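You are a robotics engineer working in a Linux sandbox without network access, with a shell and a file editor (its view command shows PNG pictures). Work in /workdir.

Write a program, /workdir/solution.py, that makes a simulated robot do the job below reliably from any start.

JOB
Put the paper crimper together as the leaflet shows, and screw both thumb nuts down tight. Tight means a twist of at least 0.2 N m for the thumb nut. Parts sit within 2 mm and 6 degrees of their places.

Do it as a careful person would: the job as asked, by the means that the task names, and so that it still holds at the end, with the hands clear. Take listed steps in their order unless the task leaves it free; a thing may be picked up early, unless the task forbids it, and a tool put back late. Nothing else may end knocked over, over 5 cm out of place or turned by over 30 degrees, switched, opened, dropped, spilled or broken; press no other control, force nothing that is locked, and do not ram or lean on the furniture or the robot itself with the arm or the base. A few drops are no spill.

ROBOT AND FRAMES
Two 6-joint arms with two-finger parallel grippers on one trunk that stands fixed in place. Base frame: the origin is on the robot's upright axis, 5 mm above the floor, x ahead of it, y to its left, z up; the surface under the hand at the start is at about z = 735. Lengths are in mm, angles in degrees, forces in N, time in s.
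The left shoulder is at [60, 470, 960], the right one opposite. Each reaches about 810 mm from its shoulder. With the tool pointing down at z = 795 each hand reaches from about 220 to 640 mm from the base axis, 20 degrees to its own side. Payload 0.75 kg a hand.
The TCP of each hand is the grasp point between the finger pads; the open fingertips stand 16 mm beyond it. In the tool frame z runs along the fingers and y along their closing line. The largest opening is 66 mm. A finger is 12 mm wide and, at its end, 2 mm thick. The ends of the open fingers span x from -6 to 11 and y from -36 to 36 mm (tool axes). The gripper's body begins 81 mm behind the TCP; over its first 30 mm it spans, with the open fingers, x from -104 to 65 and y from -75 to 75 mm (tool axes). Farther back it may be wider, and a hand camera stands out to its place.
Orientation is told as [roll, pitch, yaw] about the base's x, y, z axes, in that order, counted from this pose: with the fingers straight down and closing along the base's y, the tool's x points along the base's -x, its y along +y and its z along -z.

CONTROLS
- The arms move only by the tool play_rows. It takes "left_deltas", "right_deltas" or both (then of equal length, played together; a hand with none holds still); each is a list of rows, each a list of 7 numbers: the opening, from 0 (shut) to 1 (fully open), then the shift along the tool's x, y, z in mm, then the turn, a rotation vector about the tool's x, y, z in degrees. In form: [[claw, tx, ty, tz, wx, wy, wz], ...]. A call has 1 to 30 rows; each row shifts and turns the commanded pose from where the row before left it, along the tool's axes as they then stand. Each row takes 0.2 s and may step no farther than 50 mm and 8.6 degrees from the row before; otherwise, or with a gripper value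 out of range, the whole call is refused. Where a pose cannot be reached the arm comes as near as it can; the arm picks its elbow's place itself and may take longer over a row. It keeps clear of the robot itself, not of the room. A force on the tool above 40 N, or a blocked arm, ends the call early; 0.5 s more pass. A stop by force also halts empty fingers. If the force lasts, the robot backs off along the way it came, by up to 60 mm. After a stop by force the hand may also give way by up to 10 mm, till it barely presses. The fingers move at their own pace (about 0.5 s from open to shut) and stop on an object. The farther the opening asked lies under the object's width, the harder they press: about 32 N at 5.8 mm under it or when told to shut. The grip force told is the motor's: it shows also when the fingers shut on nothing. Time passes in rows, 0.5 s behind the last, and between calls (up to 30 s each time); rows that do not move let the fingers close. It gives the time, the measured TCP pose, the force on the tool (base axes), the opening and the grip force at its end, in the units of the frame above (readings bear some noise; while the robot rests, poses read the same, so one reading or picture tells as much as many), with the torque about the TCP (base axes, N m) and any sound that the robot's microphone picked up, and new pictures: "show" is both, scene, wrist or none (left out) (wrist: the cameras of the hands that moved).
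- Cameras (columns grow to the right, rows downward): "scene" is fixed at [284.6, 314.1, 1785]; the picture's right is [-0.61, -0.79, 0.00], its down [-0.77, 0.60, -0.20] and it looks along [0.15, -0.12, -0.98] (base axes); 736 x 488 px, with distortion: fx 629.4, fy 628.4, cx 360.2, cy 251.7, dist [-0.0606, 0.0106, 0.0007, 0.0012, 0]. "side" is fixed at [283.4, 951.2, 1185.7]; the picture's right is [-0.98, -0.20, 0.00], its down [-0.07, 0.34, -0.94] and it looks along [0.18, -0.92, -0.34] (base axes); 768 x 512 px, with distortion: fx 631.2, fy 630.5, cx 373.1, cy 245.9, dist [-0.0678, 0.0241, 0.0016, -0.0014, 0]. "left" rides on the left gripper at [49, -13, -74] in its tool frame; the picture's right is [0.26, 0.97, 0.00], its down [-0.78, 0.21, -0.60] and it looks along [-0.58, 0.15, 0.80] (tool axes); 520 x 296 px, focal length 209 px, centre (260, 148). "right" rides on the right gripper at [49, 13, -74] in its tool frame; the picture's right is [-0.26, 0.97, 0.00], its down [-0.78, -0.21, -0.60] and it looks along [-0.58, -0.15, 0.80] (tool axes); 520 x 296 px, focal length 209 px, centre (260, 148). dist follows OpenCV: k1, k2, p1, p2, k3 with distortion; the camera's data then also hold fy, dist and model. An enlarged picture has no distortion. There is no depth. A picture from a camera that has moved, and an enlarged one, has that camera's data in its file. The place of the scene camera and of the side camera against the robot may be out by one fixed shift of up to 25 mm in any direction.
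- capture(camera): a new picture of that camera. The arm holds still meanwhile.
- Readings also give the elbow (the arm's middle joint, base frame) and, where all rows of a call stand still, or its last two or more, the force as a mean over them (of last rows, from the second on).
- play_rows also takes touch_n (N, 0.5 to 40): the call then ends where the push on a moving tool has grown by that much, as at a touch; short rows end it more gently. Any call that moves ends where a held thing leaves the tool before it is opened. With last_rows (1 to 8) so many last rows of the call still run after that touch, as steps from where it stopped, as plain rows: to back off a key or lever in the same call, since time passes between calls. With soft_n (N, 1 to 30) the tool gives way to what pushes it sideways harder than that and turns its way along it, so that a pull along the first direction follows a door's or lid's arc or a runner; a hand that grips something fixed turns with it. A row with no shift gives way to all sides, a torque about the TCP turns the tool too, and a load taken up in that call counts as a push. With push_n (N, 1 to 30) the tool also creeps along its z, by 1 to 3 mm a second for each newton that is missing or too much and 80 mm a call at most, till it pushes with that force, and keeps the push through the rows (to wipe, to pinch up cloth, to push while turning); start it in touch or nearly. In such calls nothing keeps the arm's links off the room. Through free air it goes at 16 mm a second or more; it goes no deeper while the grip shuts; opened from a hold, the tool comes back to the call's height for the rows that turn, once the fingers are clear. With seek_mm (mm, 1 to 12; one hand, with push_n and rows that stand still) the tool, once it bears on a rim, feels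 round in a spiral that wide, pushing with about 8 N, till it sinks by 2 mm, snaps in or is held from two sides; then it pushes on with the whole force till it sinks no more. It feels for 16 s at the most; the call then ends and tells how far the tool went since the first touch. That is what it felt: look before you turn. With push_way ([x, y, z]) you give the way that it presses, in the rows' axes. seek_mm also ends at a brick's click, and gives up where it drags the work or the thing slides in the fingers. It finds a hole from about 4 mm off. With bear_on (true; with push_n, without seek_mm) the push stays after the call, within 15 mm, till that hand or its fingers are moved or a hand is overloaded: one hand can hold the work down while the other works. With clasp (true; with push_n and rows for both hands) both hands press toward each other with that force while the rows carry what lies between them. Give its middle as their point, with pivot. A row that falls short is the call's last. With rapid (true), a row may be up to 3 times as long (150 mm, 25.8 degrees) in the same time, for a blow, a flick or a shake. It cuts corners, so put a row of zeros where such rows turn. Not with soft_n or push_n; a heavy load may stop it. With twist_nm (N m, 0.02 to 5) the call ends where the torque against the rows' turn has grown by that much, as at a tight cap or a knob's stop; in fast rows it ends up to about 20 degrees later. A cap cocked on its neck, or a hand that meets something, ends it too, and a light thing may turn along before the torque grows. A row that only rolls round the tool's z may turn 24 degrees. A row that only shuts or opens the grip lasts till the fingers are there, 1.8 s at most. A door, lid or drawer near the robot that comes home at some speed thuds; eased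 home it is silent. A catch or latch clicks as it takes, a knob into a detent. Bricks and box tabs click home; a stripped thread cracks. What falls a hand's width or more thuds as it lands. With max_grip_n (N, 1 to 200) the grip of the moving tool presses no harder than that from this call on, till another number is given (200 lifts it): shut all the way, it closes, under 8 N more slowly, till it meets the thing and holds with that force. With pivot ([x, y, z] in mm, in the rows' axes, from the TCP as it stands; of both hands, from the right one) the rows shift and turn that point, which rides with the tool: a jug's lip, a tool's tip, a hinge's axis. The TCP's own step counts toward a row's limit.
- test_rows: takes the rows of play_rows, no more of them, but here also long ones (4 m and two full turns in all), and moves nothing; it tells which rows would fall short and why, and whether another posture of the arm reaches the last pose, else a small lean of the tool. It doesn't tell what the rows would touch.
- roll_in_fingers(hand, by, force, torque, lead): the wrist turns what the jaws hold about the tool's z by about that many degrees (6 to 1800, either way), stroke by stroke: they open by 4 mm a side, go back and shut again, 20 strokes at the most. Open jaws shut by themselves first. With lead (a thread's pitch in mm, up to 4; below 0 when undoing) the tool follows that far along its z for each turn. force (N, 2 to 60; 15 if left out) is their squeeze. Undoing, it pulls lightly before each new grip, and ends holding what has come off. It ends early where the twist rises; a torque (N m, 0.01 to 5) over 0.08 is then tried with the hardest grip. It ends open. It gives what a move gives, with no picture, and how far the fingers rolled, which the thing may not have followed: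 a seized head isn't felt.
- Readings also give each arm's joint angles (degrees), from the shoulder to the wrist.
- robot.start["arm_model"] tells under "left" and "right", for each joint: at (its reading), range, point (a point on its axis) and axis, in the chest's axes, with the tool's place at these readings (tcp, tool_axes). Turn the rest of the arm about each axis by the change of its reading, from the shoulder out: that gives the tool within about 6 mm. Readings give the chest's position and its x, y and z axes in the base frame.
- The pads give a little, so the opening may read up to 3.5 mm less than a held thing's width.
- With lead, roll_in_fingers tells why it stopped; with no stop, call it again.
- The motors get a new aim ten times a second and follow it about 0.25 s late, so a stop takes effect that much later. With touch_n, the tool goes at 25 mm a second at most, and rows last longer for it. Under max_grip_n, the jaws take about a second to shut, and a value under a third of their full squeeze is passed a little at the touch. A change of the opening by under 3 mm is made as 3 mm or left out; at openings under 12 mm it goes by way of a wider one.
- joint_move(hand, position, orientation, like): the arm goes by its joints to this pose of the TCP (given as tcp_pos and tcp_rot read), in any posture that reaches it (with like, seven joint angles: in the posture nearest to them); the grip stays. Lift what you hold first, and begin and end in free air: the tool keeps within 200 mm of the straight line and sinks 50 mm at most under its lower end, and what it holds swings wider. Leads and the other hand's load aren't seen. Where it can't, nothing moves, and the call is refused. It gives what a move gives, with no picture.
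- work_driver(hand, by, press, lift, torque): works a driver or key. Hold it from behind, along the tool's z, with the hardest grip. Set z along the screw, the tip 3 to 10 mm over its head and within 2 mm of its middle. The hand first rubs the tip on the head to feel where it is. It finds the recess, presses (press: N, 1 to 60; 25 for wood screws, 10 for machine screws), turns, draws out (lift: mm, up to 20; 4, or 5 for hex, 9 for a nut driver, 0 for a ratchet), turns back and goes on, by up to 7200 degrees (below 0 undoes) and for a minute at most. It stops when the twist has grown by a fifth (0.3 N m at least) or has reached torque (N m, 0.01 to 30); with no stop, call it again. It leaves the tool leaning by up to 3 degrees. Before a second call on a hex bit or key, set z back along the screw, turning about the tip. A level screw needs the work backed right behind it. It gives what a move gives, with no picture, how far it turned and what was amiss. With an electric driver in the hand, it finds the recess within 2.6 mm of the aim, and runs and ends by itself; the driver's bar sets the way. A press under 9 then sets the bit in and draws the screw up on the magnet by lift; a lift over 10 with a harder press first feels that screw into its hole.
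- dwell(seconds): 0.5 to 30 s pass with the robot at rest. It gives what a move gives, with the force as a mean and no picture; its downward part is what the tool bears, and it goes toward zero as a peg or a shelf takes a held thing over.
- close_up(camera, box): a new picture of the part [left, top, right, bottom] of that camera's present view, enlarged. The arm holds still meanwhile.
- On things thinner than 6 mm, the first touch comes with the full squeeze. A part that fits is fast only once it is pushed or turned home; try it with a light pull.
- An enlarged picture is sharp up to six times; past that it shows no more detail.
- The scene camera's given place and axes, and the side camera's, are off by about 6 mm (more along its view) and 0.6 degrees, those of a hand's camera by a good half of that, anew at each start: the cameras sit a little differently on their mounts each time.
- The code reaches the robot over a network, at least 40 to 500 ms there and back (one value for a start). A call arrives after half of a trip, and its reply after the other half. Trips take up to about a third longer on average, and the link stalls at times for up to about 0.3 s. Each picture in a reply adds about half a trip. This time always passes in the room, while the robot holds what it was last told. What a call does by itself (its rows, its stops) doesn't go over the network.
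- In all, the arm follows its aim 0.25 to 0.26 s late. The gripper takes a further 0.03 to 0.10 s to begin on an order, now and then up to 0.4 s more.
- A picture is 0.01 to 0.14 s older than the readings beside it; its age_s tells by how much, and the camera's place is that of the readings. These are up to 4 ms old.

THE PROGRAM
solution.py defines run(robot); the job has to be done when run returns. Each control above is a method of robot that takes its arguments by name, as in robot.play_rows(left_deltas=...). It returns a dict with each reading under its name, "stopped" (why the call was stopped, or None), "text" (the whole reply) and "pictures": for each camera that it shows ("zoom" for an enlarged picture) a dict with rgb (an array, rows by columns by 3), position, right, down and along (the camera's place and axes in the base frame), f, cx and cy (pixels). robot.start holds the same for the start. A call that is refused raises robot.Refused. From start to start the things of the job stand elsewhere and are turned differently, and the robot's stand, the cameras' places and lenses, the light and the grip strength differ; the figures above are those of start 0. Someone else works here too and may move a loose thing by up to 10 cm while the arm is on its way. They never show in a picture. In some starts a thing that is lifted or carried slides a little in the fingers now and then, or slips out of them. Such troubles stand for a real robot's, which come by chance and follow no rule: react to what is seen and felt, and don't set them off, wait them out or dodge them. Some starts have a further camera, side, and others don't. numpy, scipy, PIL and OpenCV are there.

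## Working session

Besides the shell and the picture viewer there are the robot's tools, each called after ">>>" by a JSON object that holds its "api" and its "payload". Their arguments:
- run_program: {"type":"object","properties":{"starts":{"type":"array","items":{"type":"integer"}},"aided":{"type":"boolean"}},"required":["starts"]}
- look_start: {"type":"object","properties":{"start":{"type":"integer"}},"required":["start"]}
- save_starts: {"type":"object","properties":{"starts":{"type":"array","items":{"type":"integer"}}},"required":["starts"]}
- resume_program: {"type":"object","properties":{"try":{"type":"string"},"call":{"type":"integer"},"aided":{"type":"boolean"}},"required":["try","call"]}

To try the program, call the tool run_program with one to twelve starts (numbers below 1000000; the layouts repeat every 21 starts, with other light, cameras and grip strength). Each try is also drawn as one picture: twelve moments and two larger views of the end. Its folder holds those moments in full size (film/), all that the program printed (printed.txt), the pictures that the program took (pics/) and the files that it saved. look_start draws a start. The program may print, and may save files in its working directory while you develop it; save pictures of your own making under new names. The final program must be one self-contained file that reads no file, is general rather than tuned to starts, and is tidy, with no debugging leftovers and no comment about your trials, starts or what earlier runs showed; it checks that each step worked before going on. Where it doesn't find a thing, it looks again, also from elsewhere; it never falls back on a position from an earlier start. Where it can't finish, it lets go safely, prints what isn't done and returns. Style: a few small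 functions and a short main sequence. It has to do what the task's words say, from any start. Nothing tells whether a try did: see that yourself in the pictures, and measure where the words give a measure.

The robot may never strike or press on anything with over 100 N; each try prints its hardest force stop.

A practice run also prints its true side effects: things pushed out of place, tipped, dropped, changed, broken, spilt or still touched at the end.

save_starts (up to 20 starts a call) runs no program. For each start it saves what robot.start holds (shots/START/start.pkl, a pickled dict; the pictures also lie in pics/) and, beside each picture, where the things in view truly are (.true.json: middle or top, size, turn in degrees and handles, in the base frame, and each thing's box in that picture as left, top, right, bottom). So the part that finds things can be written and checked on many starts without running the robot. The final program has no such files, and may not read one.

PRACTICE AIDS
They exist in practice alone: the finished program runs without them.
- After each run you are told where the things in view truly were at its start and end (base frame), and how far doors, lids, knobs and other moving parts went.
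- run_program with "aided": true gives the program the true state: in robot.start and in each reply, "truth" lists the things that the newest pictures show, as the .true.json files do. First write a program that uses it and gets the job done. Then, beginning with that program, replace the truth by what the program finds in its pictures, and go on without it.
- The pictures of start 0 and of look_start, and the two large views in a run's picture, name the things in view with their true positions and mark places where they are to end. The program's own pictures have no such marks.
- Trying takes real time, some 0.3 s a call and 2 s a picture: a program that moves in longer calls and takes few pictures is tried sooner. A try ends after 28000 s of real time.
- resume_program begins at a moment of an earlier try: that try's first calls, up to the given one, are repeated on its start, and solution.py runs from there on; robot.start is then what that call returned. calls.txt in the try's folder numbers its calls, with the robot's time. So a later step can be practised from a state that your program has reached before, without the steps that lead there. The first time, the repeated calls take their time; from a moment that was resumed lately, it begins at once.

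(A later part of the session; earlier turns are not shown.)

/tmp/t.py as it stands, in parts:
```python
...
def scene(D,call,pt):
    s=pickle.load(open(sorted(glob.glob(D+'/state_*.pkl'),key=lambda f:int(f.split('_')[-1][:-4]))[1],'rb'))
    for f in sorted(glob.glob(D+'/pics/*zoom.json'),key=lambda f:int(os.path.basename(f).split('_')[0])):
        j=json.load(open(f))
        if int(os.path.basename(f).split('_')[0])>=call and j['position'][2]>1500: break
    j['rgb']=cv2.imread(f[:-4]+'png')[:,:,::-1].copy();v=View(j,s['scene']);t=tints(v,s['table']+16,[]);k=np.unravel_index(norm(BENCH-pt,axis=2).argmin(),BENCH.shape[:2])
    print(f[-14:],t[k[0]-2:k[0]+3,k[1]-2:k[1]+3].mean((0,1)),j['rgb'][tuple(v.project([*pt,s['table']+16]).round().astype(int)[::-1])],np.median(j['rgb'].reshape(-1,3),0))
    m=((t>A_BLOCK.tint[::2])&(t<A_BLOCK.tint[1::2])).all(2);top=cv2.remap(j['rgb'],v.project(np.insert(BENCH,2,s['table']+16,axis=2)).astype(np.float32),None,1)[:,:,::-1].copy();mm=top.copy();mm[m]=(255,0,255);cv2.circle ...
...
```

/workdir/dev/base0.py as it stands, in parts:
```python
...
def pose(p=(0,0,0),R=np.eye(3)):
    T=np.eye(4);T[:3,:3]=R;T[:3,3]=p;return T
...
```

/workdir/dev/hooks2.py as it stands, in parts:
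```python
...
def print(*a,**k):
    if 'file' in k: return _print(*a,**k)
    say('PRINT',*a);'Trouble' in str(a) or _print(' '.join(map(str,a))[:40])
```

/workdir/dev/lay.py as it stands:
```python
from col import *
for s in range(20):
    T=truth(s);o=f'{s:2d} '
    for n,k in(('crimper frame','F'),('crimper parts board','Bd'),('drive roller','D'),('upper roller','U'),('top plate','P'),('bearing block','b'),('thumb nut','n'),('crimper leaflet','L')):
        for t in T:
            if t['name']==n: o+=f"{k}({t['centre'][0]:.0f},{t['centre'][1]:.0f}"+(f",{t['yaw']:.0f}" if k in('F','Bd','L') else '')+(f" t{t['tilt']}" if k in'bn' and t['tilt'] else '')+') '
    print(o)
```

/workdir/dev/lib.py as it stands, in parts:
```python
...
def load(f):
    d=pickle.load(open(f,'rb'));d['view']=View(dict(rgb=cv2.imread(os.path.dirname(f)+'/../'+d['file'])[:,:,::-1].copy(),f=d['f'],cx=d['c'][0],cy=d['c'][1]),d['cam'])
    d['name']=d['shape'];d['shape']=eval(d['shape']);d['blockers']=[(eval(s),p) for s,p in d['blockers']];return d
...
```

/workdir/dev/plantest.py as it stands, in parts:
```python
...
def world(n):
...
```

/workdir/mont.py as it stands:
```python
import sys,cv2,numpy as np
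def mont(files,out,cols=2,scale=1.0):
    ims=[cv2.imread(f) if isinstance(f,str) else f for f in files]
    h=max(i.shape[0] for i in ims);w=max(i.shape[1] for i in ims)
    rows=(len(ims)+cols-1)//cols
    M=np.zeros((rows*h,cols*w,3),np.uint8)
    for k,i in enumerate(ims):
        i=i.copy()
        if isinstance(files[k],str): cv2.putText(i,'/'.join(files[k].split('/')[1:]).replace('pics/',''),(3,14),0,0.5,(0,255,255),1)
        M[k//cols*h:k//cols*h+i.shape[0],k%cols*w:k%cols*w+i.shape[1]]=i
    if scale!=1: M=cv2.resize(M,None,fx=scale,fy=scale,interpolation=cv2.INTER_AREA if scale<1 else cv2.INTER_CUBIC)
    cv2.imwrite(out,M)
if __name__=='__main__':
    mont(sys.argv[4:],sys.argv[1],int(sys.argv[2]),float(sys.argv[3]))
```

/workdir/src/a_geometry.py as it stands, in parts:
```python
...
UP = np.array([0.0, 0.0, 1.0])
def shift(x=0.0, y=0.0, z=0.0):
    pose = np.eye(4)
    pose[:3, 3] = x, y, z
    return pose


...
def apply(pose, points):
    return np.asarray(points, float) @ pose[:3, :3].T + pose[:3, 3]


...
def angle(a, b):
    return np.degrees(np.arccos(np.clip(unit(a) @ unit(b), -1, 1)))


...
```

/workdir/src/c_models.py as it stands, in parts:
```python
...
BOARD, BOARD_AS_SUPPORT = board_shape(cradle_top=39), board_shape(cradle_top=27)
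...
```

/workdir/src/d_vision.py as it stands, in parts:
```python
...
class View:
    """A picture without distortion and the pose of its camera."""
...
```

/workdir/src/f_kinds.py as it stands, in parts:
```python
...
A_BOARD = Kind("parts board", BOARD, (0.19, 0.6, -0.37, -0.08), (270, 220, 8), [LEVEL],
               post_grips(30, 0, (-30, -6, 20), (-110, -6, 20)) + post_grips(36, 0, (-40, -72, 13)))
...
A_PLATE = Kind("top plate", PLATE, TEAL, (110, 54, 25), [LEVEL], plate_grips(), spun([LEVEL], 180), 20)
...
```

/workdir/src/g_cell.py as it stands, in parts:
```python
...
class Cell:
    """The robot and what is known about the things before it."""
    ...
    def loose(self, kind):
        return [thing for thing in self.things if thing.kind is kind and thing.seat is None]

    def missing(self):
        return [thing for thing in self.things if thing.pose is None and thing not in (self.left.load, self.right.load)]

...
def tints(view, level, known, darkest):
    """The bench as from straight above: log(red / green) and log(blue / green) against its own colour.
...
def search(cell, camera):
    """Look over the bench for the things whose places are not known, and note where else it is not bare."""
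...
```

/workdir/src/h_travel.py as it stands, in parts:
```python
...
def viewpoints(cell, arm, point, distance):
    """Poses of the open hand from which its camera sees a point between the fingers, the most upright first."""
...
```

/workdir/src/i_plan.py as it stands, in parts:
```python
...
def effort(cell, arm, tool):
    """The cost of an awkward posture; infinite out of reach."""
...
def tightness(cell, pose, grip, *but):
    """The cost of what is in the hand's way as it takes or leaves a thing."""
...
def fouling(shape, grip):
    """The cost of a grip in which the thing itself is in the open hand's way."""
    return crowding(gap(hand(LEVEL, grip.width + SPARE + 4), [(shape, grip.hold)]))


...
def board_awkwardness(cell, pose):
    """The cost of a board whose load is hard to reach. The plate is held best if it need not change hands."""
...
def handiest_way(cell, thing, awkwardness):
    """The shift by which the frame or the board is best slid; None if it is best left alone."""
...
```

>>> {"api": "run_program", "payload": {"starts": [20,41,363,364,365,366,367,368,370,371,372,373]}}

```text
start 20: the program ran to its end; ended at 896 s after 463 calls; force stops 0; side effects: none; picture: runs/055_start20/film.png
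truly, at the start (base frame, mm): crimper frame middle [606.0, 113.0, 798.0], turned -59.0 degrees; drive roller middle [681.0, -113.0, 771.0], turned 95.0 degrees; upper roller middle [615.0, -111.0, 771.0], turned -84.0 degrees; bearing block middle [519.0, -254.0, 749.0], turned -85.0 degrees; bearing block middle [318.0, -147.0, 747.0], turned -91.0 degrees; top plate middle [549.0, -125.0, 763.0], turned -82.0 degrees; thumb nut middle [434.0, -139.0, 747.0], turned 179.0 degrees; thumb nut middle [592.0, -366.0, 747.0], turned -19.0 degrees; crimper parts board middle [630.0, -180.0, 759.0], turned -82.0 degrees
truly, at the end (base frame, mm): crimper frame middle [491.0, 223.0, 798.0], turned -61.0 degrees; drive roller middle [681.0, -113.0, 771.0], turned 95.0 degrees; upper roller middle [615.0, -111.0, 771.0], turned -84.0 degrees; bearing block middle [519.0, -254.0, 749.0], turned -85.0 degrees; bearing block middle [318.0, -147.0, 747.0], turned -91.0 degrees; top plate middle [549.0, -125.0, 763.0], turned -82.0 degrees; thumb nut middle [434.0, -139.0, 747.0], turned 179.0 degrees; thumb nut middle [592.0, -366.0, 747.0], turned -19.0 degrees
Trouble: no hand can take the drive roller
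Trouble: no hand can take the drive roller
Trouble: no hand can take the drive roller
Trouble: no hand can take the drive roller
Trouble: no hand can take the drive roller
Trouble: no hand can take the drive roller
Trouble: no hand can take the drive roller
Trouble: no hand can take the drive roller
Not done: fit the drive roller, fit the upper roller, fit the first bearing block, fit the second bearing block, fit the top plate, screw the first thumb nut down, screw the second thumb nut down, put the parts board back

start 41: the program ran to its end; ended at 712 s after 492 calls; force stops 0; side effects: none; picture: runs/055_start41/film.png
truly, at the start (base frame, mm): crimper frame middle [606.0, 113.0, 807.0], turned -59.0 degrees; drive roller middle [681.0, -113.0, 780.0], turned 95.0 degrees; upper roller middle [615.0, -111.0, 780.0], turned -84.0 degrees; bearing block middle [519.0, -254.0, 757.0], turned -85.0 degrees; bearing block middle [318.0, -147.0, 756.0], turned -91.0 degrees; top plate middle [549.0, -125.0, 772.0], turned -82.0 degrees; thumb nut middle [434.0, -139.0, 756.0], turned 179.0 degrees; thumb nut middle [592.0, -366.0, 756.0], turned -19.0 degrees
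truly, at the end (base frame, mm): crimper frame middle [492.0, 222.0, 807.0], turned -61.0 degrees; drive roller middle [681.0, -113.0, 780.0], turned 95.0 degrees; upper roller middle [615.0, -111.0, 780.0], turned -84.0 degrees; bearing block middle [519.0, -254.0, 757.0], turned -85.0 degrees; bearing block middle [318.0, -147.0, 756.0], turned -91.0 degrees; top plate middle [549.0, -125.0, 772.0], turned -82.0 degrees; thumb nut middle [434.0, -139.0, 756.0], turned 179.0 degrees; thumb nut middle [592.0, -366.0, 756.0], turned -19.0 degrees
Trouble: no hand can take the drive roller
Trouble: no hand can take the drive roller
Trouble: no hand can take the drive roller
Trouble: no hand can take the drive roller
Trouble: no hand can take the drive roller
Trouble: no hand can take the drive roller
Trouble: no hand can take the drive roller
Trouble: no hand can take the drive roller
Not done: fit the drive roller, fit the upper roller, fit the first bearing block, fit the second bearing block, fit the top plate, screw the first thumb nut down, screw the second thumb nut down, put the parts board back

start 363: the program ran to its end; ended at 1683 s after 886 calls; force stops 0; side effects: none; picture: runs/055_start363/film.png
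truly, at the start (base frame, mm): crimper frame middle [471.0, 233.0, 807.0], turned -98.0 degrees; drive roller middle [563.0, 47.0, 780.0], turned 89.0 degrees; upper roller middle [497.0, 57.0, 780.0], turned -95.0 degrees; bearing block middle [337.0, -28.0, 756.0], turned -165.0 degrees; bearing block middle [415.0, -163.0, 757.0], turned 141.0 degrees; top plate middle [429.0, 51.0, 772.0], turned -89.0 degrees; thumb nut middle [620.0, -218.0, 756.0], turned -85.0 degrees; thumb nut middle [622.0, -85.0, 759.0], turned 76.0 degrees; crimper parts board middle [503.0, -13.0, 767.0], turned -89.0 degrees
truly, at the end (base frame, mm): crimper frame middle [470.0, 233.0, 807.0], turned -99.0 degrees; drive roller middle [468.0, 223.0, 795.0], turned 171.0 degrees; upper roller middle [470.0, 233.0, 824.0], turned 171.0 degrees; bearing block middle [463.0, 194.0, 837.0], turned -99.0 degrees; bearing block middle [476.0, 272.0, 837.0], turned -99.0 degrees; top plate middle [469.0, 232.0, 850.0], turned -99.0 degrees; thumb nut middle [457.0, 275.0, 862.0], turned -109.0 degrees; thumb nut middle [482.0, 190.0, 862.0], turned -62.0 degrees
A thumb nut is down, with 0.41 N m at the wrist.
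A thumb nut is down, with 0.44 N m at the wrist.
The crimper is assembled and both thumb nuts are tight.

start 364: the program ran to its end; ended at 1651 s after 1062 calls; force stops 0; side effects: none; picture: runs/055_start364/film.png
truly, at the start (base frame, mm): crimper frame middle [530.0, 258.0, 805.0], turned -77.0 degrees; drive roller middle [571.0, 22.0, 778.0], turned 90.0 degrees; upper roller middle [505.0, 29.0, 778.0], turned -82.0 degrees; bearing block middle [442.0, -253.0, 754.0], turned 5.0 degrees; bearing block middle [289.0, 52.0, 754.0], turned 157.0 degrees; top plate middle [437.0, 21.0, 770.0], turned -87.0 degrees; thumb nut middle [598.0, 131.0, 754.0], turned -100.0 degrees; thumb nut middle [590.0, -221.0, 754.0], turned 54.0 degrees; crimper parts board middle [514.0, -40.0, 766.0], turned -87.0 degrees
truly, at the end (base frame, mm): crimper frame middle [521.0, 294.0, 805.0], turned -81.0 degrees; drive roller middle [523.0, 284.0, 793.0], turned -171.0 degrees; upper roller middle [522.0, 295.0, 823.0], turned -171.0 degrees; bearing block middle [515.0, 334.0, 836.0], turned 99.0 degrees; bearing block middle [527.0, 255.0, 836.0], turned -81.0 degrees; top plate middle [521.0, 294.0, 848.0], turned -81.0 degrees; thumb nut middle [546.0, 258.0, 860.0], turned -170.0 degrees; thumb nut middle [497.0, 331.0, 860.0], turned 135.0 degrees
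Trouble: the left arm stopped: stopped in row 10 (left hand): the held thing left the tool; the commanded pose is now the measured one
Trouble: the bearing block is not where it was expected
A thumb nut is down, with 0.38 N m at the wrist.
A thumb nut is down, with 0.38 N m at the wrist.
The crimper is assembled and both thumb nuts are tight.

start 365: the program ran to its end; ended at 1779 s after 1068 calls; force stops 0; side effects: none; picture: runs/055_start365/film.png
truly, at the start (base frame, mm): crimper frame middle [556.0, 181.0, 789.0], turned -57.0 degrees; drive roller middle [612.0, -57.0, 762.0], turned 92.0 degrees; upper roller middle [547.0, -51.0, 762.0], turned -90.0 degrees; bearing block middle [394.0, -17.0, 738.0], turned -83.0 degrees; bearing block middle [690.0, -183.0, 740.0], turned 94.0 degrees; top plate middle [479.0, -61.0, 754.0], turned -86.0 degrees; thumb nut middle [569.0, -176.0, 746.0], turned 120.0 degrees; thumb nut middle [265.0, -90.0, 738.0], turned 34.0 degrees
truly, at the end (base frame, mm): crimper frame middle [496.0, 215.0, 789.0], turned -58.0 degrees; drive roller middle [502.0, 206.0, 777.0], turned -148.0 degrees; upper roller middle [497.0, 215.0, 807.0], turned -148.0 degrees; bearing block middle [517.0, 181.0, 820.0], turned -58.0 degrees; bearing block middle [475.0, 249.0, 820.0], turned -58.0 degrees; top plate middle [495.0, 216.0, 832.0], turned -58.0 degrees; thumb nut middle [533.0, 191.0, 844.0], turned -174.0 degrees; thumb nut middle [459.0, 239.0, 844.0], turned -95.0 degrees
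A thumb nut is down, with 0.35 N m at the wrist.
A thumb nut is down, with 0.36 N m at the wrist.
The crimper is assembled and both thumb nuts are tight.

start 366: the program ran to its end; ended at 1545 s after 866 calls; force stops 0; side effects: none; picture: runs/055_start366/film.png
truly, at the start (base frame, mm): crimper frame middle [534.0, 260.0, 800.0], turned -94.0 degrees; drive roller middle [594.0, 80.0, 773.0], turned 95.0 degrees; upper roller middle [528.0, 82.0, 773.0], turned -86.0 degrees; bearing block middle [638.0, -46.0, 758.0], turned 63.0 degrees; bearing block middle [436.0, -107.0, 752.0], turned 36.0 degrees; top plate middle [461.0, 69.0, 765.0], turned -83.0 degrees; thumb nut middle [548.0, -167.0, 749.0], turned 178.0 degrees; thumb nut middle [384.0, 105.0, 749.0], turned -142.0 degrees; crimper parts board middle [542.0, 14.0, 761.0], turned -83.0 degrees; crimper leaflet middle [783.0, 290.0, 874.0], turned -84.0 degrees
truly, at the end (base frame, mm): crimper frame middle [532.0, 261.0, 800.0], turned -92.0 degrees; drive roller middle [532.0, 250.0, 788.0], turned 178.0 degrees; upper roller middle [532.0, 261.0, 818.0], turned 178.0 degrees; bearing block middle [531.0, 221.0, 831.0], turned -92.0 degrees; bearing block middle [534.0, 300.0, 831.0], turned -92.0 degrees; top plate middle [532.0, 261.0, 843.0], turned -92.0 degrees; thumb nut middle [515.0, 302.0, 855.0], turned -92.0 degrees; thumb nut middle [550.0, 220.0, 855.0], turned -160.0 degrees
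Trouble: the thumb nut is not where it was expected
A thumb nut is down, with 0.37 N m at the wrist.
A thumb nut is down, with 0.42 N m at the wrist.
The crimper is assembled and both thumb nuts are tight.

start 367: the program ran to its end; ended at 1393 s after 873 calls; force stops 0; side effects: none; picture: runs/055_start367/film.png
truly, at the start (base frame, mm): crimper frame middle [547.0, 261.0, 792.0], turned -100.0 degrees; drive roller middle [605.0, 78.0, 765.0], turned 89.0 degrees; upper roller middle [539.0, 86.0, 765.0], turned -84.0 degrees; bearing block middle [592.0, -104.0, 749.0], turned -111.0 degrees; bearing block middle [295.0, 90.0, 741.0], turned 66.0 degrees; top plate middle [471.0, 79.0, 757.0], turned -88.0 degrees; thumb nut middle [499.0, -194.0, 741.0], turned -180.0 degrees; thumb nut middle [452.0, -175.0, 741.0], turned -20.0 degrees; crimper parts board middle [546.0, 17.0, 752.0], turned -88.0 degrees; crimper leaflet middle [779.0, 245.0, 865.0], turned -86.0 degrees
truly, at the end (base frame, mm): crimper frame middle [545.0, 261.0, 792.0], turned -101.0 degrees; drive roller middle [543.0, 251.0, 780.0], turned 169.0 degrees; upper roller middle [545.0, 261.0, 809.0], turned 169.0 degrees; bearing block middle [553.0, 300.0, 822.0], turned 79.0 degrees; bearing block middle [537.0, 222.0, 822.0], turned 79.0 degrees; top plate middle [545.0, 261.0, 835.0], turned -101.0 degrees; thumb nut middle [534.0, 304.0, 847.0], turned -117.0 degrees; thumb nut middle [556.0, 218.0, 847.0], turned 30.0 degrees
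A thumb nut is down, with 0.37 N m at the wrist.
A thumb nut is down, with 0.43 N m at the wrist.
The crimper is assembled and both thumb nuts are tight.

start 368: the program ran to its end; ended at 1969 s after 1009 calls; force stops 0; side effects: none; picture: runs/055_start368/film.png
truly, at the start (base frame, mm): crimper frame middle [495.0, 152.0, 807.0], turned -100.0 degrees; drive roller middle [553.0, -32.0, 780.0], turned 93.0 degrees; upper roller middle [487.0, -25.0, 780.0], turned -86.0 degrees; bearing block middle [331.0, -281.0, 756.0], turned 177.0 degrees; bearing block middle [579.0, -155.0, 764.0], turned -170.0 degrees; top plate middle [420.0, -35.0, 772.0], turned -86.0 degrees; thumb nut middle [474.0, -160.0, 764.0], turned 97.0 degrees; thumb nut middle [555.0, -211.0, 764.0], turned -56.0 degrees; crimper parts board middle [497.0, -95.0, 767.0], turned -86.0 degrees
truly, at the end (base frame, mm): crimper frame middle [482.0, 178.0, 807.0], turned -99.0 degrees; drive roller middle [480.0, 168.0, 795.0], turned 171.0 degrees; upper roller middle [482.0, 179.0, 824.0], turned 171.0 degrees; bearing block middle [488.0, 218.0, 837.0], turned -99.0 degrees; bearing block middle [475.0, 139.0, 837.0], turned 81.0 degrees; top plate middle [482.0, 178.0, 850.0], turned -99.0 degrees; thumb nut middle [494.0, 136.0, 862.0], turned -131.0 degrees; thumb nut middle [470.0, 221.0, 862.0], turned -11.0 degrees
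Trouble: the left arm stopped: stopped in row 11 (left hand): the held thing left the tool; the commanded pose is now the measured one
Trouble: the thumb nut is not where it was expected
A thumb nut is down, with 0.36 N m at the wrist.
A thumb nut is down, with 0.39 N m at the wrist.
The crimper is assembled and both thumb nuts are tight.

start 370: the program ran to its end; ended at 2007 s after 1034 calls; force stops 0; side effects: none; picture: runs/055_start370/film.png
truly, at the start (base frame, mm): crimper frame middle [522.0, 234.0, 800.0], turned -90.0 degrees; drive roller middle [634.0, -20.0, 773.0], turned 82.0 degrees; upper roller middle [570.0, -5.0, 773.0], turned -86.0 degrees; bearing block middle [485.0, 104.0, 749.0], turned -159.0 degrees; bearing block middle [394.0, -78.0, 749.0], turned -129.0 degrees; top plate middle [502.0, -4.0, 765.0], turned -94.0 degrees; thumb nut middle [548.0, -197.0, 757.0], turned 150.0 degrees; thumb nut middle [637.0, 214.0, 749.0], turned 56.0 degrees; crimper parts board middle [570.0, -75.0, 760.0], turned -94.0 degrees
truly, at the end (base frame, mm): crimper frame middle [498.0, 354.0, 800.0], turned -83.0 degrees; drive roller middle [499.0, 345.0, 788.0], turned -173.0 degrees; upper roller middle [499.0, 355.0, 817.0], turned -173.0 degrees; bearing block middle [503.0, 315.0, 830.0], turned -83.0 degrees; bearing block middle [494.0, 394.0, 830.0], turned -83.0 degrees; top plate middle [498.0, 355.0, 843.0], turned -83.0 degrees; thumb nut middle [475.0, 392.0, 855.0], turned -115.0 degrees; thumb nut middle [522.0, 317.0, 855.0], turned 50.0 degrees
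A thumb nut is down, with 0.32 N m at the wrist.
A thumb nut is down, with 0.34 N m at the wrist.
The crimper is assembled and both thumb nuts are tight.

start 371: the program ran to its end; ended at 1948 s after 1060 calls; force stops 0; side effects: none; picture: runs/055_start371/film.png
truly, at the start (base frame, mm): crimper frame middle [546.0, 178.0, 802.0], turned -75.0 degrees; drive roller middle [598.0, -55.0, 775.0], turned 101.0 degrees; upper roller middle [532.0, -55.0, 775.0], turned -86.0 degrees; bearing block middle [643.0, 69.0, 751.0], turned 100.0 degrees; bearing block middle [477.0, -226.0, 759.0], turned -168.0 degrees; top plate middle [466.0, -72.0, 767.0], turned -80.0 degrees; thumb nut middle [418.0, 208.0, 751.0], turned -148.0 degrees; thumb nut middle [643.0, -236.0, 759.0], turned -169.0 degrees; crimper parts board middle [549.0, -124.0, 762.0], turned -80.0 degrees
truly, at the end (base frame, mm): crimper frame middle [515.0, 262.0, 802.0], turned -78.0 degrees; drive roller middle [517.0, 253.0, 790.0], turned -168.0 degrees; upper roller middle [515.0, 262.0, 819.0], turned -168.0 degrees; bearing block middle [523.0, 224.0, 832.0], turned 102.0 degrees; bearing block middle [507.0, 301.0, 832.0], turned -78.0 degrees; top plate middle [515.0, 263.0, 845.0], turned -78.0 degrees; thumb nut middle [542.0, 227.0, 857.0], turned -76.0 degrees; thumb nut middle [488.0, 298.0, 857.0], turned -77.0 degrees
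A thumb nut is down, with 0.28 N m at the wrist.
A thumb nut is down, with 0.31 N m at the wrist.
The crimper is assembled and both thumb nuts are tight.

start 372: the program ran to its end; ended at 1934 s after 991 calls; force stops 0; side effects: none; picture: runs/055_start372/film.png
truly, at the start (base frame, mm): crimper frame middle [532.0, 183.0, 800.0], turned -108.0 degrees; drive roller middle [608.0, -34.0, 773.0], turned 104.0 degrees; upper roller middle [542.0, -35.0, 773.0], turned -101.0 degrees; bearing block middle [391.0, 11.0, 749.0], turned -114.0 degrees; bearing block middle [311.0, 9.0, 749.0], turned 61.0 degrees; top plate middle [476.0, -51.0, 765.0], turned -80.0 degrees; thumb nut middle [677.0, -196.0, 757.0], turned -47.0 degrees; thumb nut middle [602.0, -215.0, 757.0], turned 93.0 degrees; crimper parts board middle [559.0, -103.0, 760.0], turned -80.0 degrees
truly, at the end (base frame, mm): crimper frame middle [529.0, 249.0, 800.0], turned -109.0 degrees; drive roller middle [526.0, 240.0, 788.0], turned 161.0 degrees; upper roller middle [530.0, 250.0, 817.0], turned 161.0 degrees; bearing block middle [517.0, 212.0, 830.0], turned -109.0 degrees; bearing block middle [542.0, 288.0, 830.0], turned 71.0 degrees; top plate middle [529.0, 250.0, 843.0], turned -109.0 degrees; thumb nut middle [534.0, 205.0, 855.0], turned 21.0 degrees; thumb nut middle [524.0, 293.0, 855.0], turned 106.0 degrees
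A thumb nut is down, with 0.34 N m at the wrist.
A thumb nut is down, with 0.36 N m at the wrist.
The crimper is assembled and both thumb nuts are tight.

start 373: the program ran to its end; ended at 1866 s after 1330 calls; force stops 0; side effects: none; picture: runs/055_start373/film.png
truly, at the start (base frame, mm): crimper frame middle [526.0, 16.0, 808.0], turned -86.0 degrees; drive roller middle [614.0, -170.0, 781.0], turned 84.0 degrees; upper roller middle [550.0, -158.0, 781.0], turned -92.0 degrees; bearing block middle [634.0, -407.0, 757.0], turned 136.0 degrees; bearing block middle [299.0, -244.0, 757.0], turned 150.0 degrees; top plate middle [482.0, -160.0, 773.0], turned -92.0 degrees; thumb nut middle [279.0, -55.0, 757.0], turned 28.0 degrees; thumb nut middle [449.0, -367.0, 760.0], turned 8.0 degrees; crimper parts board middle [552.0, -228.0, 768.0], turned -92.0 degrees
truly, at the end (base frame, mm): crimper frame middle [526.0, 16.0, 808.0], turned -86.0 degrees; drive roller middle [614.0, -170.0, 781.0], turned 84.0 degrees; upper roller middle [550.0, -158.0, 781.0], turned -92.0 degrees; bearing block middle [634.0, -407.0, 757.0], turned 136.0 degrees; bearing block middle [299.0, -244.0, 757.0], turned 150.0 degrees; top plate middle [482.0, -160.0, 773.0], turned -92.0 degrees; thumb nut middle [279.0, -55.0, 757.0], turned 28.0 degrees; thumb nut middle [449.0, -367.0, 760.0], turned 8.0 degrees; crimper parts board middle [552.0, -228.0, 768.0], turned -92.0 degrees
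Trouble: the left camera does not make out the top plate
Trouble: the left camera does not make out the top plate
Trouble: the left camera does not make out the top plate
Trouble: the left camera does not make out the top plate
Trouble: the left camera does not make out the top plate
Trouble: the left camera does not make out the top plate
Trouble: the left camera does not make out the top plate
Trouble: the left camera does not make out the top plate
Not done: find the parts, fit the drive roller, fit the upper roller, fit the first bearing block, fit the second bearing block, fit the top plate, screw the first thumb nut down, screw the second thumb nut down, put the parts board back
```

```bash
cd /workdir; python - <<'E'
import cv2,glob
F=sorted(glob.glob('/workdir/runs/055_start20/film/*'));G=sorted(glob.glob('/workdir/runs/055_start373/film/*'))
cv2.imwrite('/workdir/v/a.png',np.hstack([cv2.resize(cv2.imread(f),(720,460)) for f in(F[-1],G[-1])]))
E
```

```text
Traceback (most recent call last):
  File "<stdin>", line 3, in <module>
NameError: name 'np' is not defined
```

View /workdir/v/a.png

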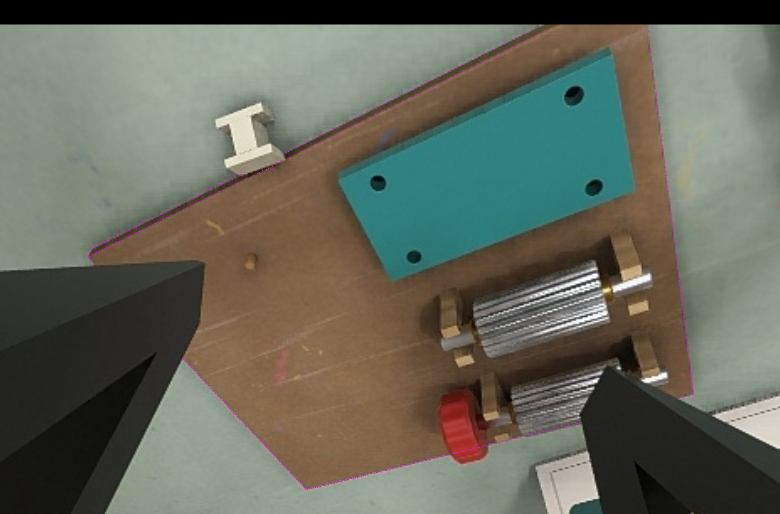

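```bash
cd /workdir && python - <<'E'
import cv2,glob,numpy as np
F=sorted(glob.glob('/workdir/runs/055_start20/film/*'));G=sorted(glob.glob('/workdir/runs/055_start373/film/*'))
cv2.imwrite('/workdir/v/a.png',np.hstack([cv2.resize(cv2.imread(f),(720,460)) for f in(F[-1],G[-1])]))
E
cat dev/plantest.py | head -30; python dev/lay.py 2>&1 | cut -c1-120 | head -24
```

```text
from offline import *
STEPS=[(A_DRIVE_ROLLER,shift(z=47)),(AN_UPPER_ROLLER,shift(z=77)),(A_BLOCK,shift(40,0,90)),(A_BLOCK,shift(-40,0,90)),(A_PLATE,shift(z=102)),(A_NUT,shift(40,19,114)),(A_NUT,shift(-40,-19,114))]
def world(n):
    c=Cell(Fake(n));T=truth(n);fr=[t for t in T if t['name'].endswith('frame')][0];c.table=fr['foot_top_z'][0]
    f=f'/workdir/v/seen{n}.pkl'
    if not os.path.exists(f): search(c,c.scene);pickle.dump([x.pose for x in c.things],open(f,'wb'))
    seen=pickle.load(open(f,'rb'));c.leaflet.pose=seen[0]
    for x in c.things[1:]: x.pose=None
    by=[t for t in T if t['name'].endswith('board')][0]['yaw']
    for x in c.things[1:]:
        t=[t for t in T if t['name'].endswith(x.kind.name)][0];T.remove(t);P=shift(*t['centre'])@turn(z=by if 'roller' in t['name'] else t['yaw'])
        if t['tilt'] and 'roller' not in t['name']:
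            q=min([p for p,y in zip(seen,c.things) if p is not None and y.kind is x.kind],key=lambda p:norm(p[:3,3]-P[:3,3]));P=placed(q,P[:3,3])
        x.pose=P@inv(shift(*np.mean(x.kind.shape.bounds,axis=0)))
    return c
if __name__=='__main__':
  for n in map(int,sys.argv[1:]):
    c=world(n);t0=time.time();o=''
    for th,aw in((c.frame,frame_awkwardness),(c.board,board_awkwardness)):
        D=handiest_way(c,th,aw)
        if D is None: o+='- ';continue
        o+=f'{D[:2,3].round().astype(int)}'+''.join(f'{m.arm.name[0]}{m.cost:.0f}' for m in slides(c,th,D))+' ';th.slid_from=(th.pose,)
        for x in [x for x in c.things if gap([(th.kind.shape,th.pose)],[(x.kind.shape,x.pose)])<=3]: x.pose=D@x.pose
    for kind,seat in STEPS:
        part=c.loose(kind)[0];o+='| '+kind.name.split()[-1][0]+' '
        for _ in range(5):
            try: m=plan(c,part,seat)
            except Trouble: o+='NONE ';break
            a=angle(-(part.pose@inv(m.grip.hold))[:3,2],UP);b=angle(-(m.target@inv(m.grip.hold))[:3,2],UP);o+=f'{m.arm.name[0].upper()}{a:.0f}>{b:.0f}({m.cost:.0f}) '
            if m.final: break
 0 F(562,288,-94) Bd(506,6,-90) D(565,66) U(500,76) P(432,70) b(497,-111) b(472,-69) n(315,104) n(344,-187) L(793,250,-9
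 1 F(566,90,-77) Bd(508,-212,-91) D(569,-154) U(504,-142) P(436,-146) b(363,-290 t180) b(491,-258) n(499,-324) n(341,-16
 2 F(543,294,-116) Bd(526,15,-86) D(583,78) U(517,85) P(450,75) b(471,-113) b(467,159 t25) n(480,-185) n(303,-14) 
 3 F(489,314,-77) Bd(496,47,-79) D(544,117) U(478,115) P(412,97) b(591,119) b(561,-156) n(439,-158) n(567,22) 
 4 F(490,194,-89) Bd(542,-60,-83) D(594,7) U(528,9) P(461,-4) b(255,-48) b(506,-255) n(377,-184) n(451,-309) 
 5 F(455,252,-67) Bd(512,-25,-81) D(562,43) U(496,43) P(430,28) b(509,-235) b(302,-220) n(565,-117) n(502,-95) L(770,225
 6 F(471,233,-98) Bd(503,-13,-89) D(563,47) U(497,57) P(429,51) b(337,-28) b(415,-163 t24) n(620,-218) n(622,-85 t56) 
 7 F(530,258,-77) Bd(514,-40,-87) D(571,22) U(505,29) P(437,21) b(442,-253) b(289,52) n(598,131) n(590,-221) 
 8 F(556,181,-57) Bd(557,-121,-86) D(612,-57) U(547,-51) P(479,-61) b(394,-17) b(690,-183 t90) n(569,-176) n(265,-90) 
 9 F(534,260,-94) Bd(542,14,-83) D(594,80) U(528,82) P(461,69) b(638,-46) b(436,-107 t41) n(548,-167) n(384,105) 
10 F(547,261,-100) Bd(546,16,-88) D(605,78) U(539,86) P(471,79) b(592,-104) b(295,90) n(499,-194) n(452,-175) L(780,245,
11 F(495,152,-100) Bd(497,-95,-86) D(553,-32) U(487,-25) P(420,-35) b(331,-281) b(579,-155) n(474,-160) n(555,-211) 
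12 F(564,242,-87) Bd(537,-27,-83) D(589,40) U(523,42) P(456,28) b(605,-47) b(425,-123 t21) n(345,-219) n(477,-256) 
13 F(522,234,-90) Bd(570,-75,-94) D(634,-20) U(570,-5) P(502,-4) b(485,104) b(394,-78) n(548,-197) n(637,214) 
14 F(546,178,-75) Bd(549,-124,-80) D(598,-55) U(532,-55) P(466,-72) b(643,69) b(477,-226) n(418,208) n(643,-236) L(775,1
15 F(532,183,-108) Bd(559,-103,-80) D(608,-34) U(542,-35) P(476,-51) b(391,11) b(311,9) n(677,-196) n(602,-215) 
16 F(530,115,-86) Bd(556,-128,-92) D(618,-70) U(553,-58) P(485,-60) b(637,-307) b(302,-144) n(282,45) n(453,-267 t57) 
17 F(520,250,-79) Bd(558,-23,-94) D(622,32) U(558,47) P(490,47) b(649,-179 t90) b(381,47) n(535,-248) n(477,-245) 
18 F(546,235,-77) Bd(553,-28,-79) D(600,43) U(535,40) P(469,22) b(445,-292) b(515,-135) n(401,-144) n(614,-227) 
19 F(489,323,-101) Bd(527,26,-87) D(584,88) U(519,96) P(451,88) b(642,164 t26) b(301,107) n(486,-12) n(283,56) 
```

View /workdir/v/a.png

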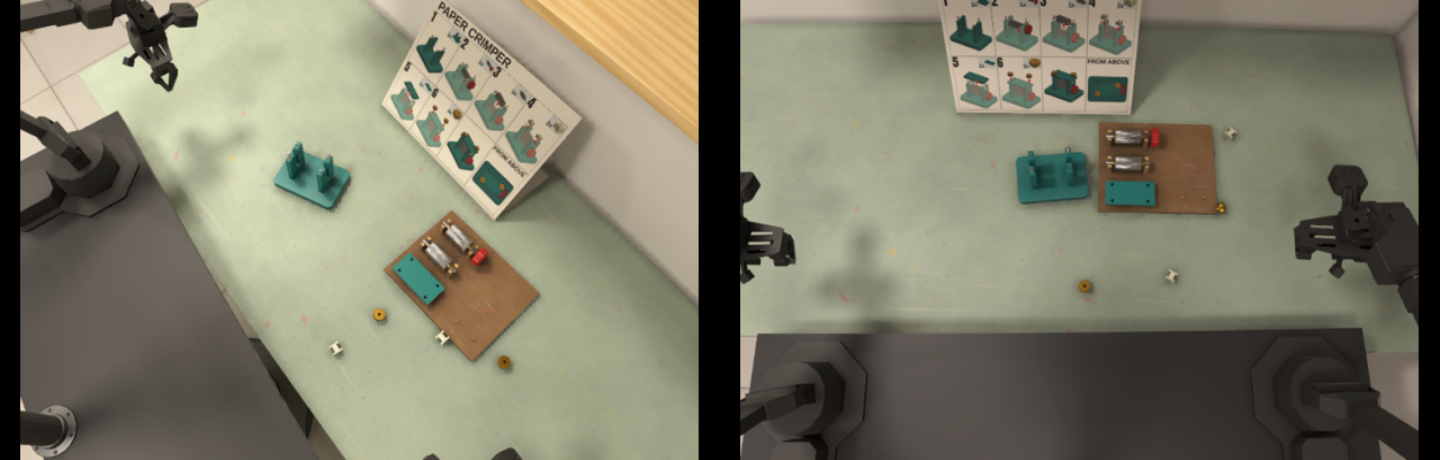

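>>> {"api": "save_starts", "payload": {"starts": [20,41,373]}}

```text
shots/20: start.pkl, pics/000_scene.true.json, pics/000_right.true.json, pics/000_left.true.json, pics/000_side.true.json
shots/41: start.pkl, pics/000_scene.true.json, pics/000_right.true.json, pics/000_left.true.json, pics/000_side.true.json
shots/373: start.pkl, pics/000_scene.true.json, pics/000_right.true.json, pics/000_left.true.json, pics/000_side.true.json
```

```bash
cd /workdir/dev && cat offline.py | head -30; cat > t1.py <<'E'
from plantest import *
c=world(20);b=c.board;c.frame.pose=shift(-115,110)@c.frame.pose
print(c.leaflet.pose[:3,3],board_awkwardness(c,b.pose))
for name,pt in (('a',(-30,-6,20)),('b',(-110,-6,20)),('c',(-40,-72,13)),('peg',(55,-72,13)),('peg',(105,-72,13))):
    p=apply(b.pose,pt);print(name,p,[round(norm((p-a.shoulder)[:2])) for a in c.arms])
for g in A_BOARD.grips:
    e=effort(c,c.right,b.pose@inv(g.hold))
    if e<np.inf: print(g.width,g.cost,round(angle(-(b.pose@inv(g.hold))[:3,2],UP)),round(e),round(fouling(BOARD,g),1),round(tightness(c,b.pose,g,b),1),end=' | ')
print(handiest_way(c,b,board_awkwardness))
c=world(373)
for th in (c.frame,c.loose(A_PLATE)[0]):
  for arm in c.arms:
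    middle=apply(th.pose,np.mean(th.kind.shape.bounds,axis=0))
    print(th.kind.name,arm.name,[(len(V:=list(viewpoints(c,arm,middle,d))),sum(t[2,3]>c.table+165 for t in V)) for d in(220,270,320)])
E
python t1.py; ls ../runs/055_start373/pics | wc -l; sed -n 30,175p ../runs/055_start373/calls.txt | awk '{printf "%s ", substr($4,1,1)}'
```

```text
from lib import *
from col import truth
class Fake:
    def __init__(s,n):
        s.start=pickle.load(open(f'/workdir/shots/{n}/start.pkl','rb'))
    def close_up(s,camera,box):
        p=s.start['pictures'][camera];H,W=p['rgb'].shape[:2];z=min(W/(box[2]-box[0]),2.5);K=np.array([[p['f'],0,p['cx']-.5],[0,p['fy'],p['cy']-.5],[0,0,1]]);f,cx,cy=p['f']*z,(p['cx']-box[0])*z,(p['cy']-box[1])*z
        m=cv2.initUndistortRectifyMap(K,p['dist'],None,np.array([[f,0,cx-.5],[0,f,cy-.5],[0,0,1]]),(int((box[2]-box[0])*z),int((box[3]-box[1])*z)),cv2.CV_32FC1)
        return {'pictures':{'zoom':dict(rgb=cv2.remap(p['rgb'],*m,cv2.INTER_CUBIC),f=f,cx=cx,cy=cy)}}
if __name__=='__main__':
  ims=[]
  for n in map(int,sys.argv[1:]):
    t=time.time();c=Cell(Fake(n));search(c,c.scene);v=c.scene.look(np.insert(BENCH[::20,::20],2,735,axis=2),100);T=truth(n);o=''
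    for x in c.things:
        if x.pose is None: o+=f' {x.kind.name[:5]} --';continue
        m=apply(x.pose,np.mean(x.kind.shape.bounds,axis=0));o+=f" {x.kind.name[:5]} {min([norm(m-q['centre']) for q in T if q['name'].endswith(x.kind.name)],default=-1):.0f}"
    print(n,f'{time.time()-t:.1f}s',o);ims.append(draw(v,c.solids()))
  mont(ims[:6],'/workdir/v/a.png',2)
[790.94  96.74 739.  ] 222.94291324114613
a [ 619.88 -151.13  759.5 ] [836, 644]
b [608.75 -71.91 759.5 ] [771, 678]
c [ 553.13 -150.41  752.5 ] [793, 588]
peg [ 566.36 -244.49  752.5 ] [876, 554]
peg [ 573.31 -294.    752.5 ] [921, 543]
36 0 45 6 inf inf | 36 0 40 5 inf inf | 36 0 35 4 7.4 inf | 36 0 30 4 6.0 inf | 36 0 25 3 4.8 inf | 36 0 20 3 3.6 inf | 36 0 15 3 2.6 inf | 36 0 10 4 1.7 inf | 36 0 5 4 1.0 inf | 36 0 0 6 0.5 inf | 36 0 0 6 0.5 inf | 36 0 5 4 1.0 inf | 36 0 10 3 1.7 inf | 36 0 15 3 2.6 inf | 36 0 20 3 3.6 inf | 36 0 25 3 4.8 inf | 36 0 30 4 6.0 inf | 36 0 35 4 7.4 inf | 36 0 40 5 8.7 inf | 36 0 45 6 10.1 inf | None
frame left [(54, np.int64(12)), (55, np.int64(40)), (55, np.int64(48))]
frame right [(50, np.int64(8)), (52, np.int64(36)), (52, np.int64(44))]
top plate left [(29, np.int64(0)), (30, np.int64(3)), (36, np.int64(16))]
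top plate right [(77, np.int64(0)), (70, np.int64(44)), (71, np.int64(60))]
1580
c c c c c c c c c j p c j j p c j j p c j j p c j p c j j p c j j p c c j j p c j j p c c j p c c j j p c j j p c j j p c j j p c c j p c c j j p c j j p c c j j p c j j p c c j p c c j p c j p c j p c p j p c j p c j c c c c c c c c c c c c c c c c c c c c c c c c c c c c c c c c c c c c c 
```

```bash
cd /workdir/dev && cat > t1.py <<'E'
from lib import *
R='/workdir/runs/055_start373/'
ims=[]
for j in sorted(glob.glob(R+'pics/*zoom.json'),key=lambda p:int(os.path.basename(p).split('_')[0])):
    p=json.load(open(j))
    if p['position'][2]<1300 and abs(p['position'][1])<400 and len(ims)<12: ims.append(cv2.resize(cv2.imread(j[:-4]+'png'),(390,222)));print(j[-13:-10],p['position'],end=';')
cv2.imwrite('/workdir/v/a.png',np.vstack([np.hstack(ims[k:k+4]) for k in(4,8)]))
E
python t1.py
```

```text
049 [184.6, 256.1, 1017.8];054 [202.4, -121.8, 1023.2];059 [161.1, 372.1, 1017.9];064 [179.9, -266.1, 1022.3];068 [152.9, -379.6, 1022.6];073 [300.5, 229.3, 1017.9];078 [312.4, -98.9, 1024.5];079 [312.4, -98.9, 1024.5];084 [287.0, 348.9, 1017.0];089 [293.8, -238.2, 1023.0];090 [293.8, -238.2, 1023.0];094 [279.0, -355.7, 1022.6];
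```

View /workdir/v/a.png

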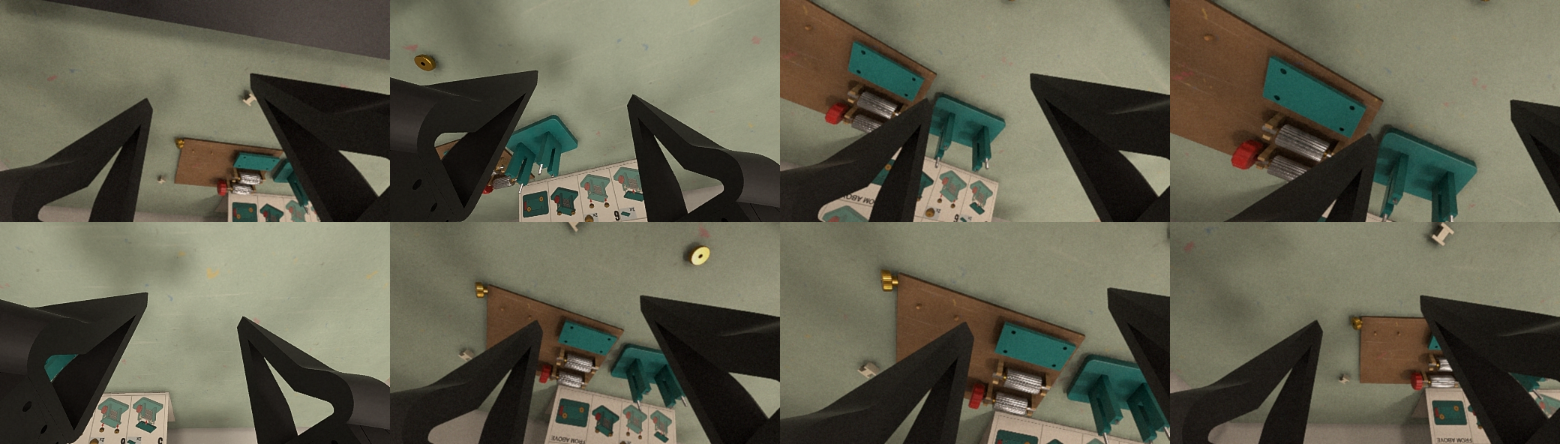

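```bash
cd /workdir/dev && cat > t1.py <<'E'
from offline import *
import lib
R='/workdir/runs/055_start373/'
J=sorted(glob.glob(R+'pics/*zoom.json'),key=lambda p:int(os.path.basename(p).split('_')[0]))
def pic(j): p=json.load(open(j));p['rgb']=cv2.imread(j[:-4]+'png')[:,:,::-1].copy();return p
class Rep(Fake):
    k=0
    def close_up(s,camera,box):
        while (p:=pic(J[s.k]))['position'][2]<1500: s.k+=1
        s.k+=1;return {'pictures':{'zoom':p}}
c=Cell(Rep(373));_r=lib.recognise
def rec(cell,cam,th,patch):
    r=_r(cell,cam,th,patch);print(th.kind.name,patch[:3,3],r[0][:3,3],round(r[1],2));return r
lib.recognise=rec
search(c,c.scene);print([t.kind.name for t in c.missing()])
ims=[]
for j in J:
    p=json.load(open(j));n=int(j[-13:-10]) if j[-14]=='/' else 9999
    if 140<n<200 and p['position'][2]<1300: ims.append(cv2.resize(cv2.imread(j[:-4]+'png'),(390,222)));print(n,p['position'],end=';')
v=View(pic([j for j in J[:10] if pic(j)['position'][2]>1500][0]),c.scene.pose);t=tints(v,743,[],0.2);print('\nboard tint',[t[(x-190)//2,(y+560)//2] for x,y in((600,-300),(480,-300),(550,-250))])
ims=ims[:11]+[cv2.resize(v.rgb[:,:,::-1],(390,222))]
while len(ims)<12: ims.append(ims[0]*0)
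cv2.imwrite('/workdir/v/a.png',np.vstack([np.hstack(ims[k:k+4]) for k in(0,4,8)]))
E
python t1.py
```

```text
leaflet [716.  12. 751.] [709.92  15.85 735.  ] 0.82
leaflet [ 828. -198.  751.] [956.6  -59.29 735.  ] 0.35
frame [532.  -2. 760.] [538.07  -0.45 734.3 ] 0.75
frame [ 476. -194.  760.] [ 501.26 -188.23  734.3 ] 0.32
parts board [ 578. -284.  743.] [ 580.24 -220.86  735.  ] 0.51
drive roller [ 622. -246.  770.] [ 636.54 -186.67  751.88] 0.42
drive roller [ 646. -248.  770.] [ 591.62 -238.25  751.88] 0.29
drive roller [ 598. -244.  770.] [ 628.96 -186.1   751.88] 0.36
upper roller [ 560. -180.  767.] [ 569.32 -180.25  749.8 ] 0.46
upper roller [ 364. -558.  767.] [ 379.57 -576.57  749.8 ] 0.25
upper roller [ 560. -216.  767.] [ 568.02 -200.82  749.8 ] 0.32
upper roller [828. 246. 767.] [830.51 245.66 749.8 ] 0.24
upper roller [784. 244. 767.] [779.27 230.05 749.8 ] 0.17
upper roller [ 548. -100.  767.] [572.5  -97.24 749.8 ] 0.23
upper roller [732. 234. 767.] [754.91 221.26 749.8 ] 0.12
upper roller [ 562. -144.  767.] [ 561.31 -140.53  749.8 ] 0.29
upper roller [252. 450. 767.] [240.42 453.28 749.8 ] 0.06
top plate [ 490. -182.  760.] [ 498.03 -184.35  739.  ] 0.93
top plate [ 490. -248.  760.] [ 475.86 -278.15  739.  ] 0.44
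top plate [ 492. -116.  760.] [ 499.59 -141.45  739.  ] 0.5
thumb nut [280. -72. 751.] [281.6  -71.94 743.  ] 0.84
thumb nut [ 454. -392.  751.] [ 455.97 -394.43  746.4 ] 0.72
bearing block [ 300. -266.  751.] [ 301.05 -266.67  743.  ] 0.82
bearing block [ 640. -432.  751.] [ 647.19 -437.4   743.  ] 0.82
bearing block [ 558. -100.  751.] [569.58 -93.33 743.  ] 0.39
bearing block [770. 244. 751.] [783.61 249.62 745.39] 0.4
bearing block [464. 454. 751.] [476.01 459.28 745.04] 0.1
bearing block [720. 232. 751.] [728.29 237.61 746.63] 0.35
bearing block [822. 252. 751.] [829.64 259.33 745.47] 0.41
bearing block [570. 136. 751.] [570.27 145.6  745.02] 0.13
bearing block [ 574. -104.  751.] [ 583.02 -104.6   745.08] 0.46
['parts board']
141 [459.7, -235.2, 971.4];142 [459.7, -235.2, 971.4];145 [517.8, -335.0, 1023.7];146 [517.8, -335.0, 1023.7];150 [373.9, -229.3, 974.7];153 [529.0, -279.1, 992.9];157 [381.3, -184.9, 980.3];161 [455.0, -60.0, 975.4];165 [506.9, -254.0, 1000.3];198 [253.4, 503.0, 1029.4];199 [253.4, 503.0, 1029.4];
board tint [array([ 0.33, -0.2 ]), array([ 0.32, -0.13]), array([ 0.32, -0.22])]
```

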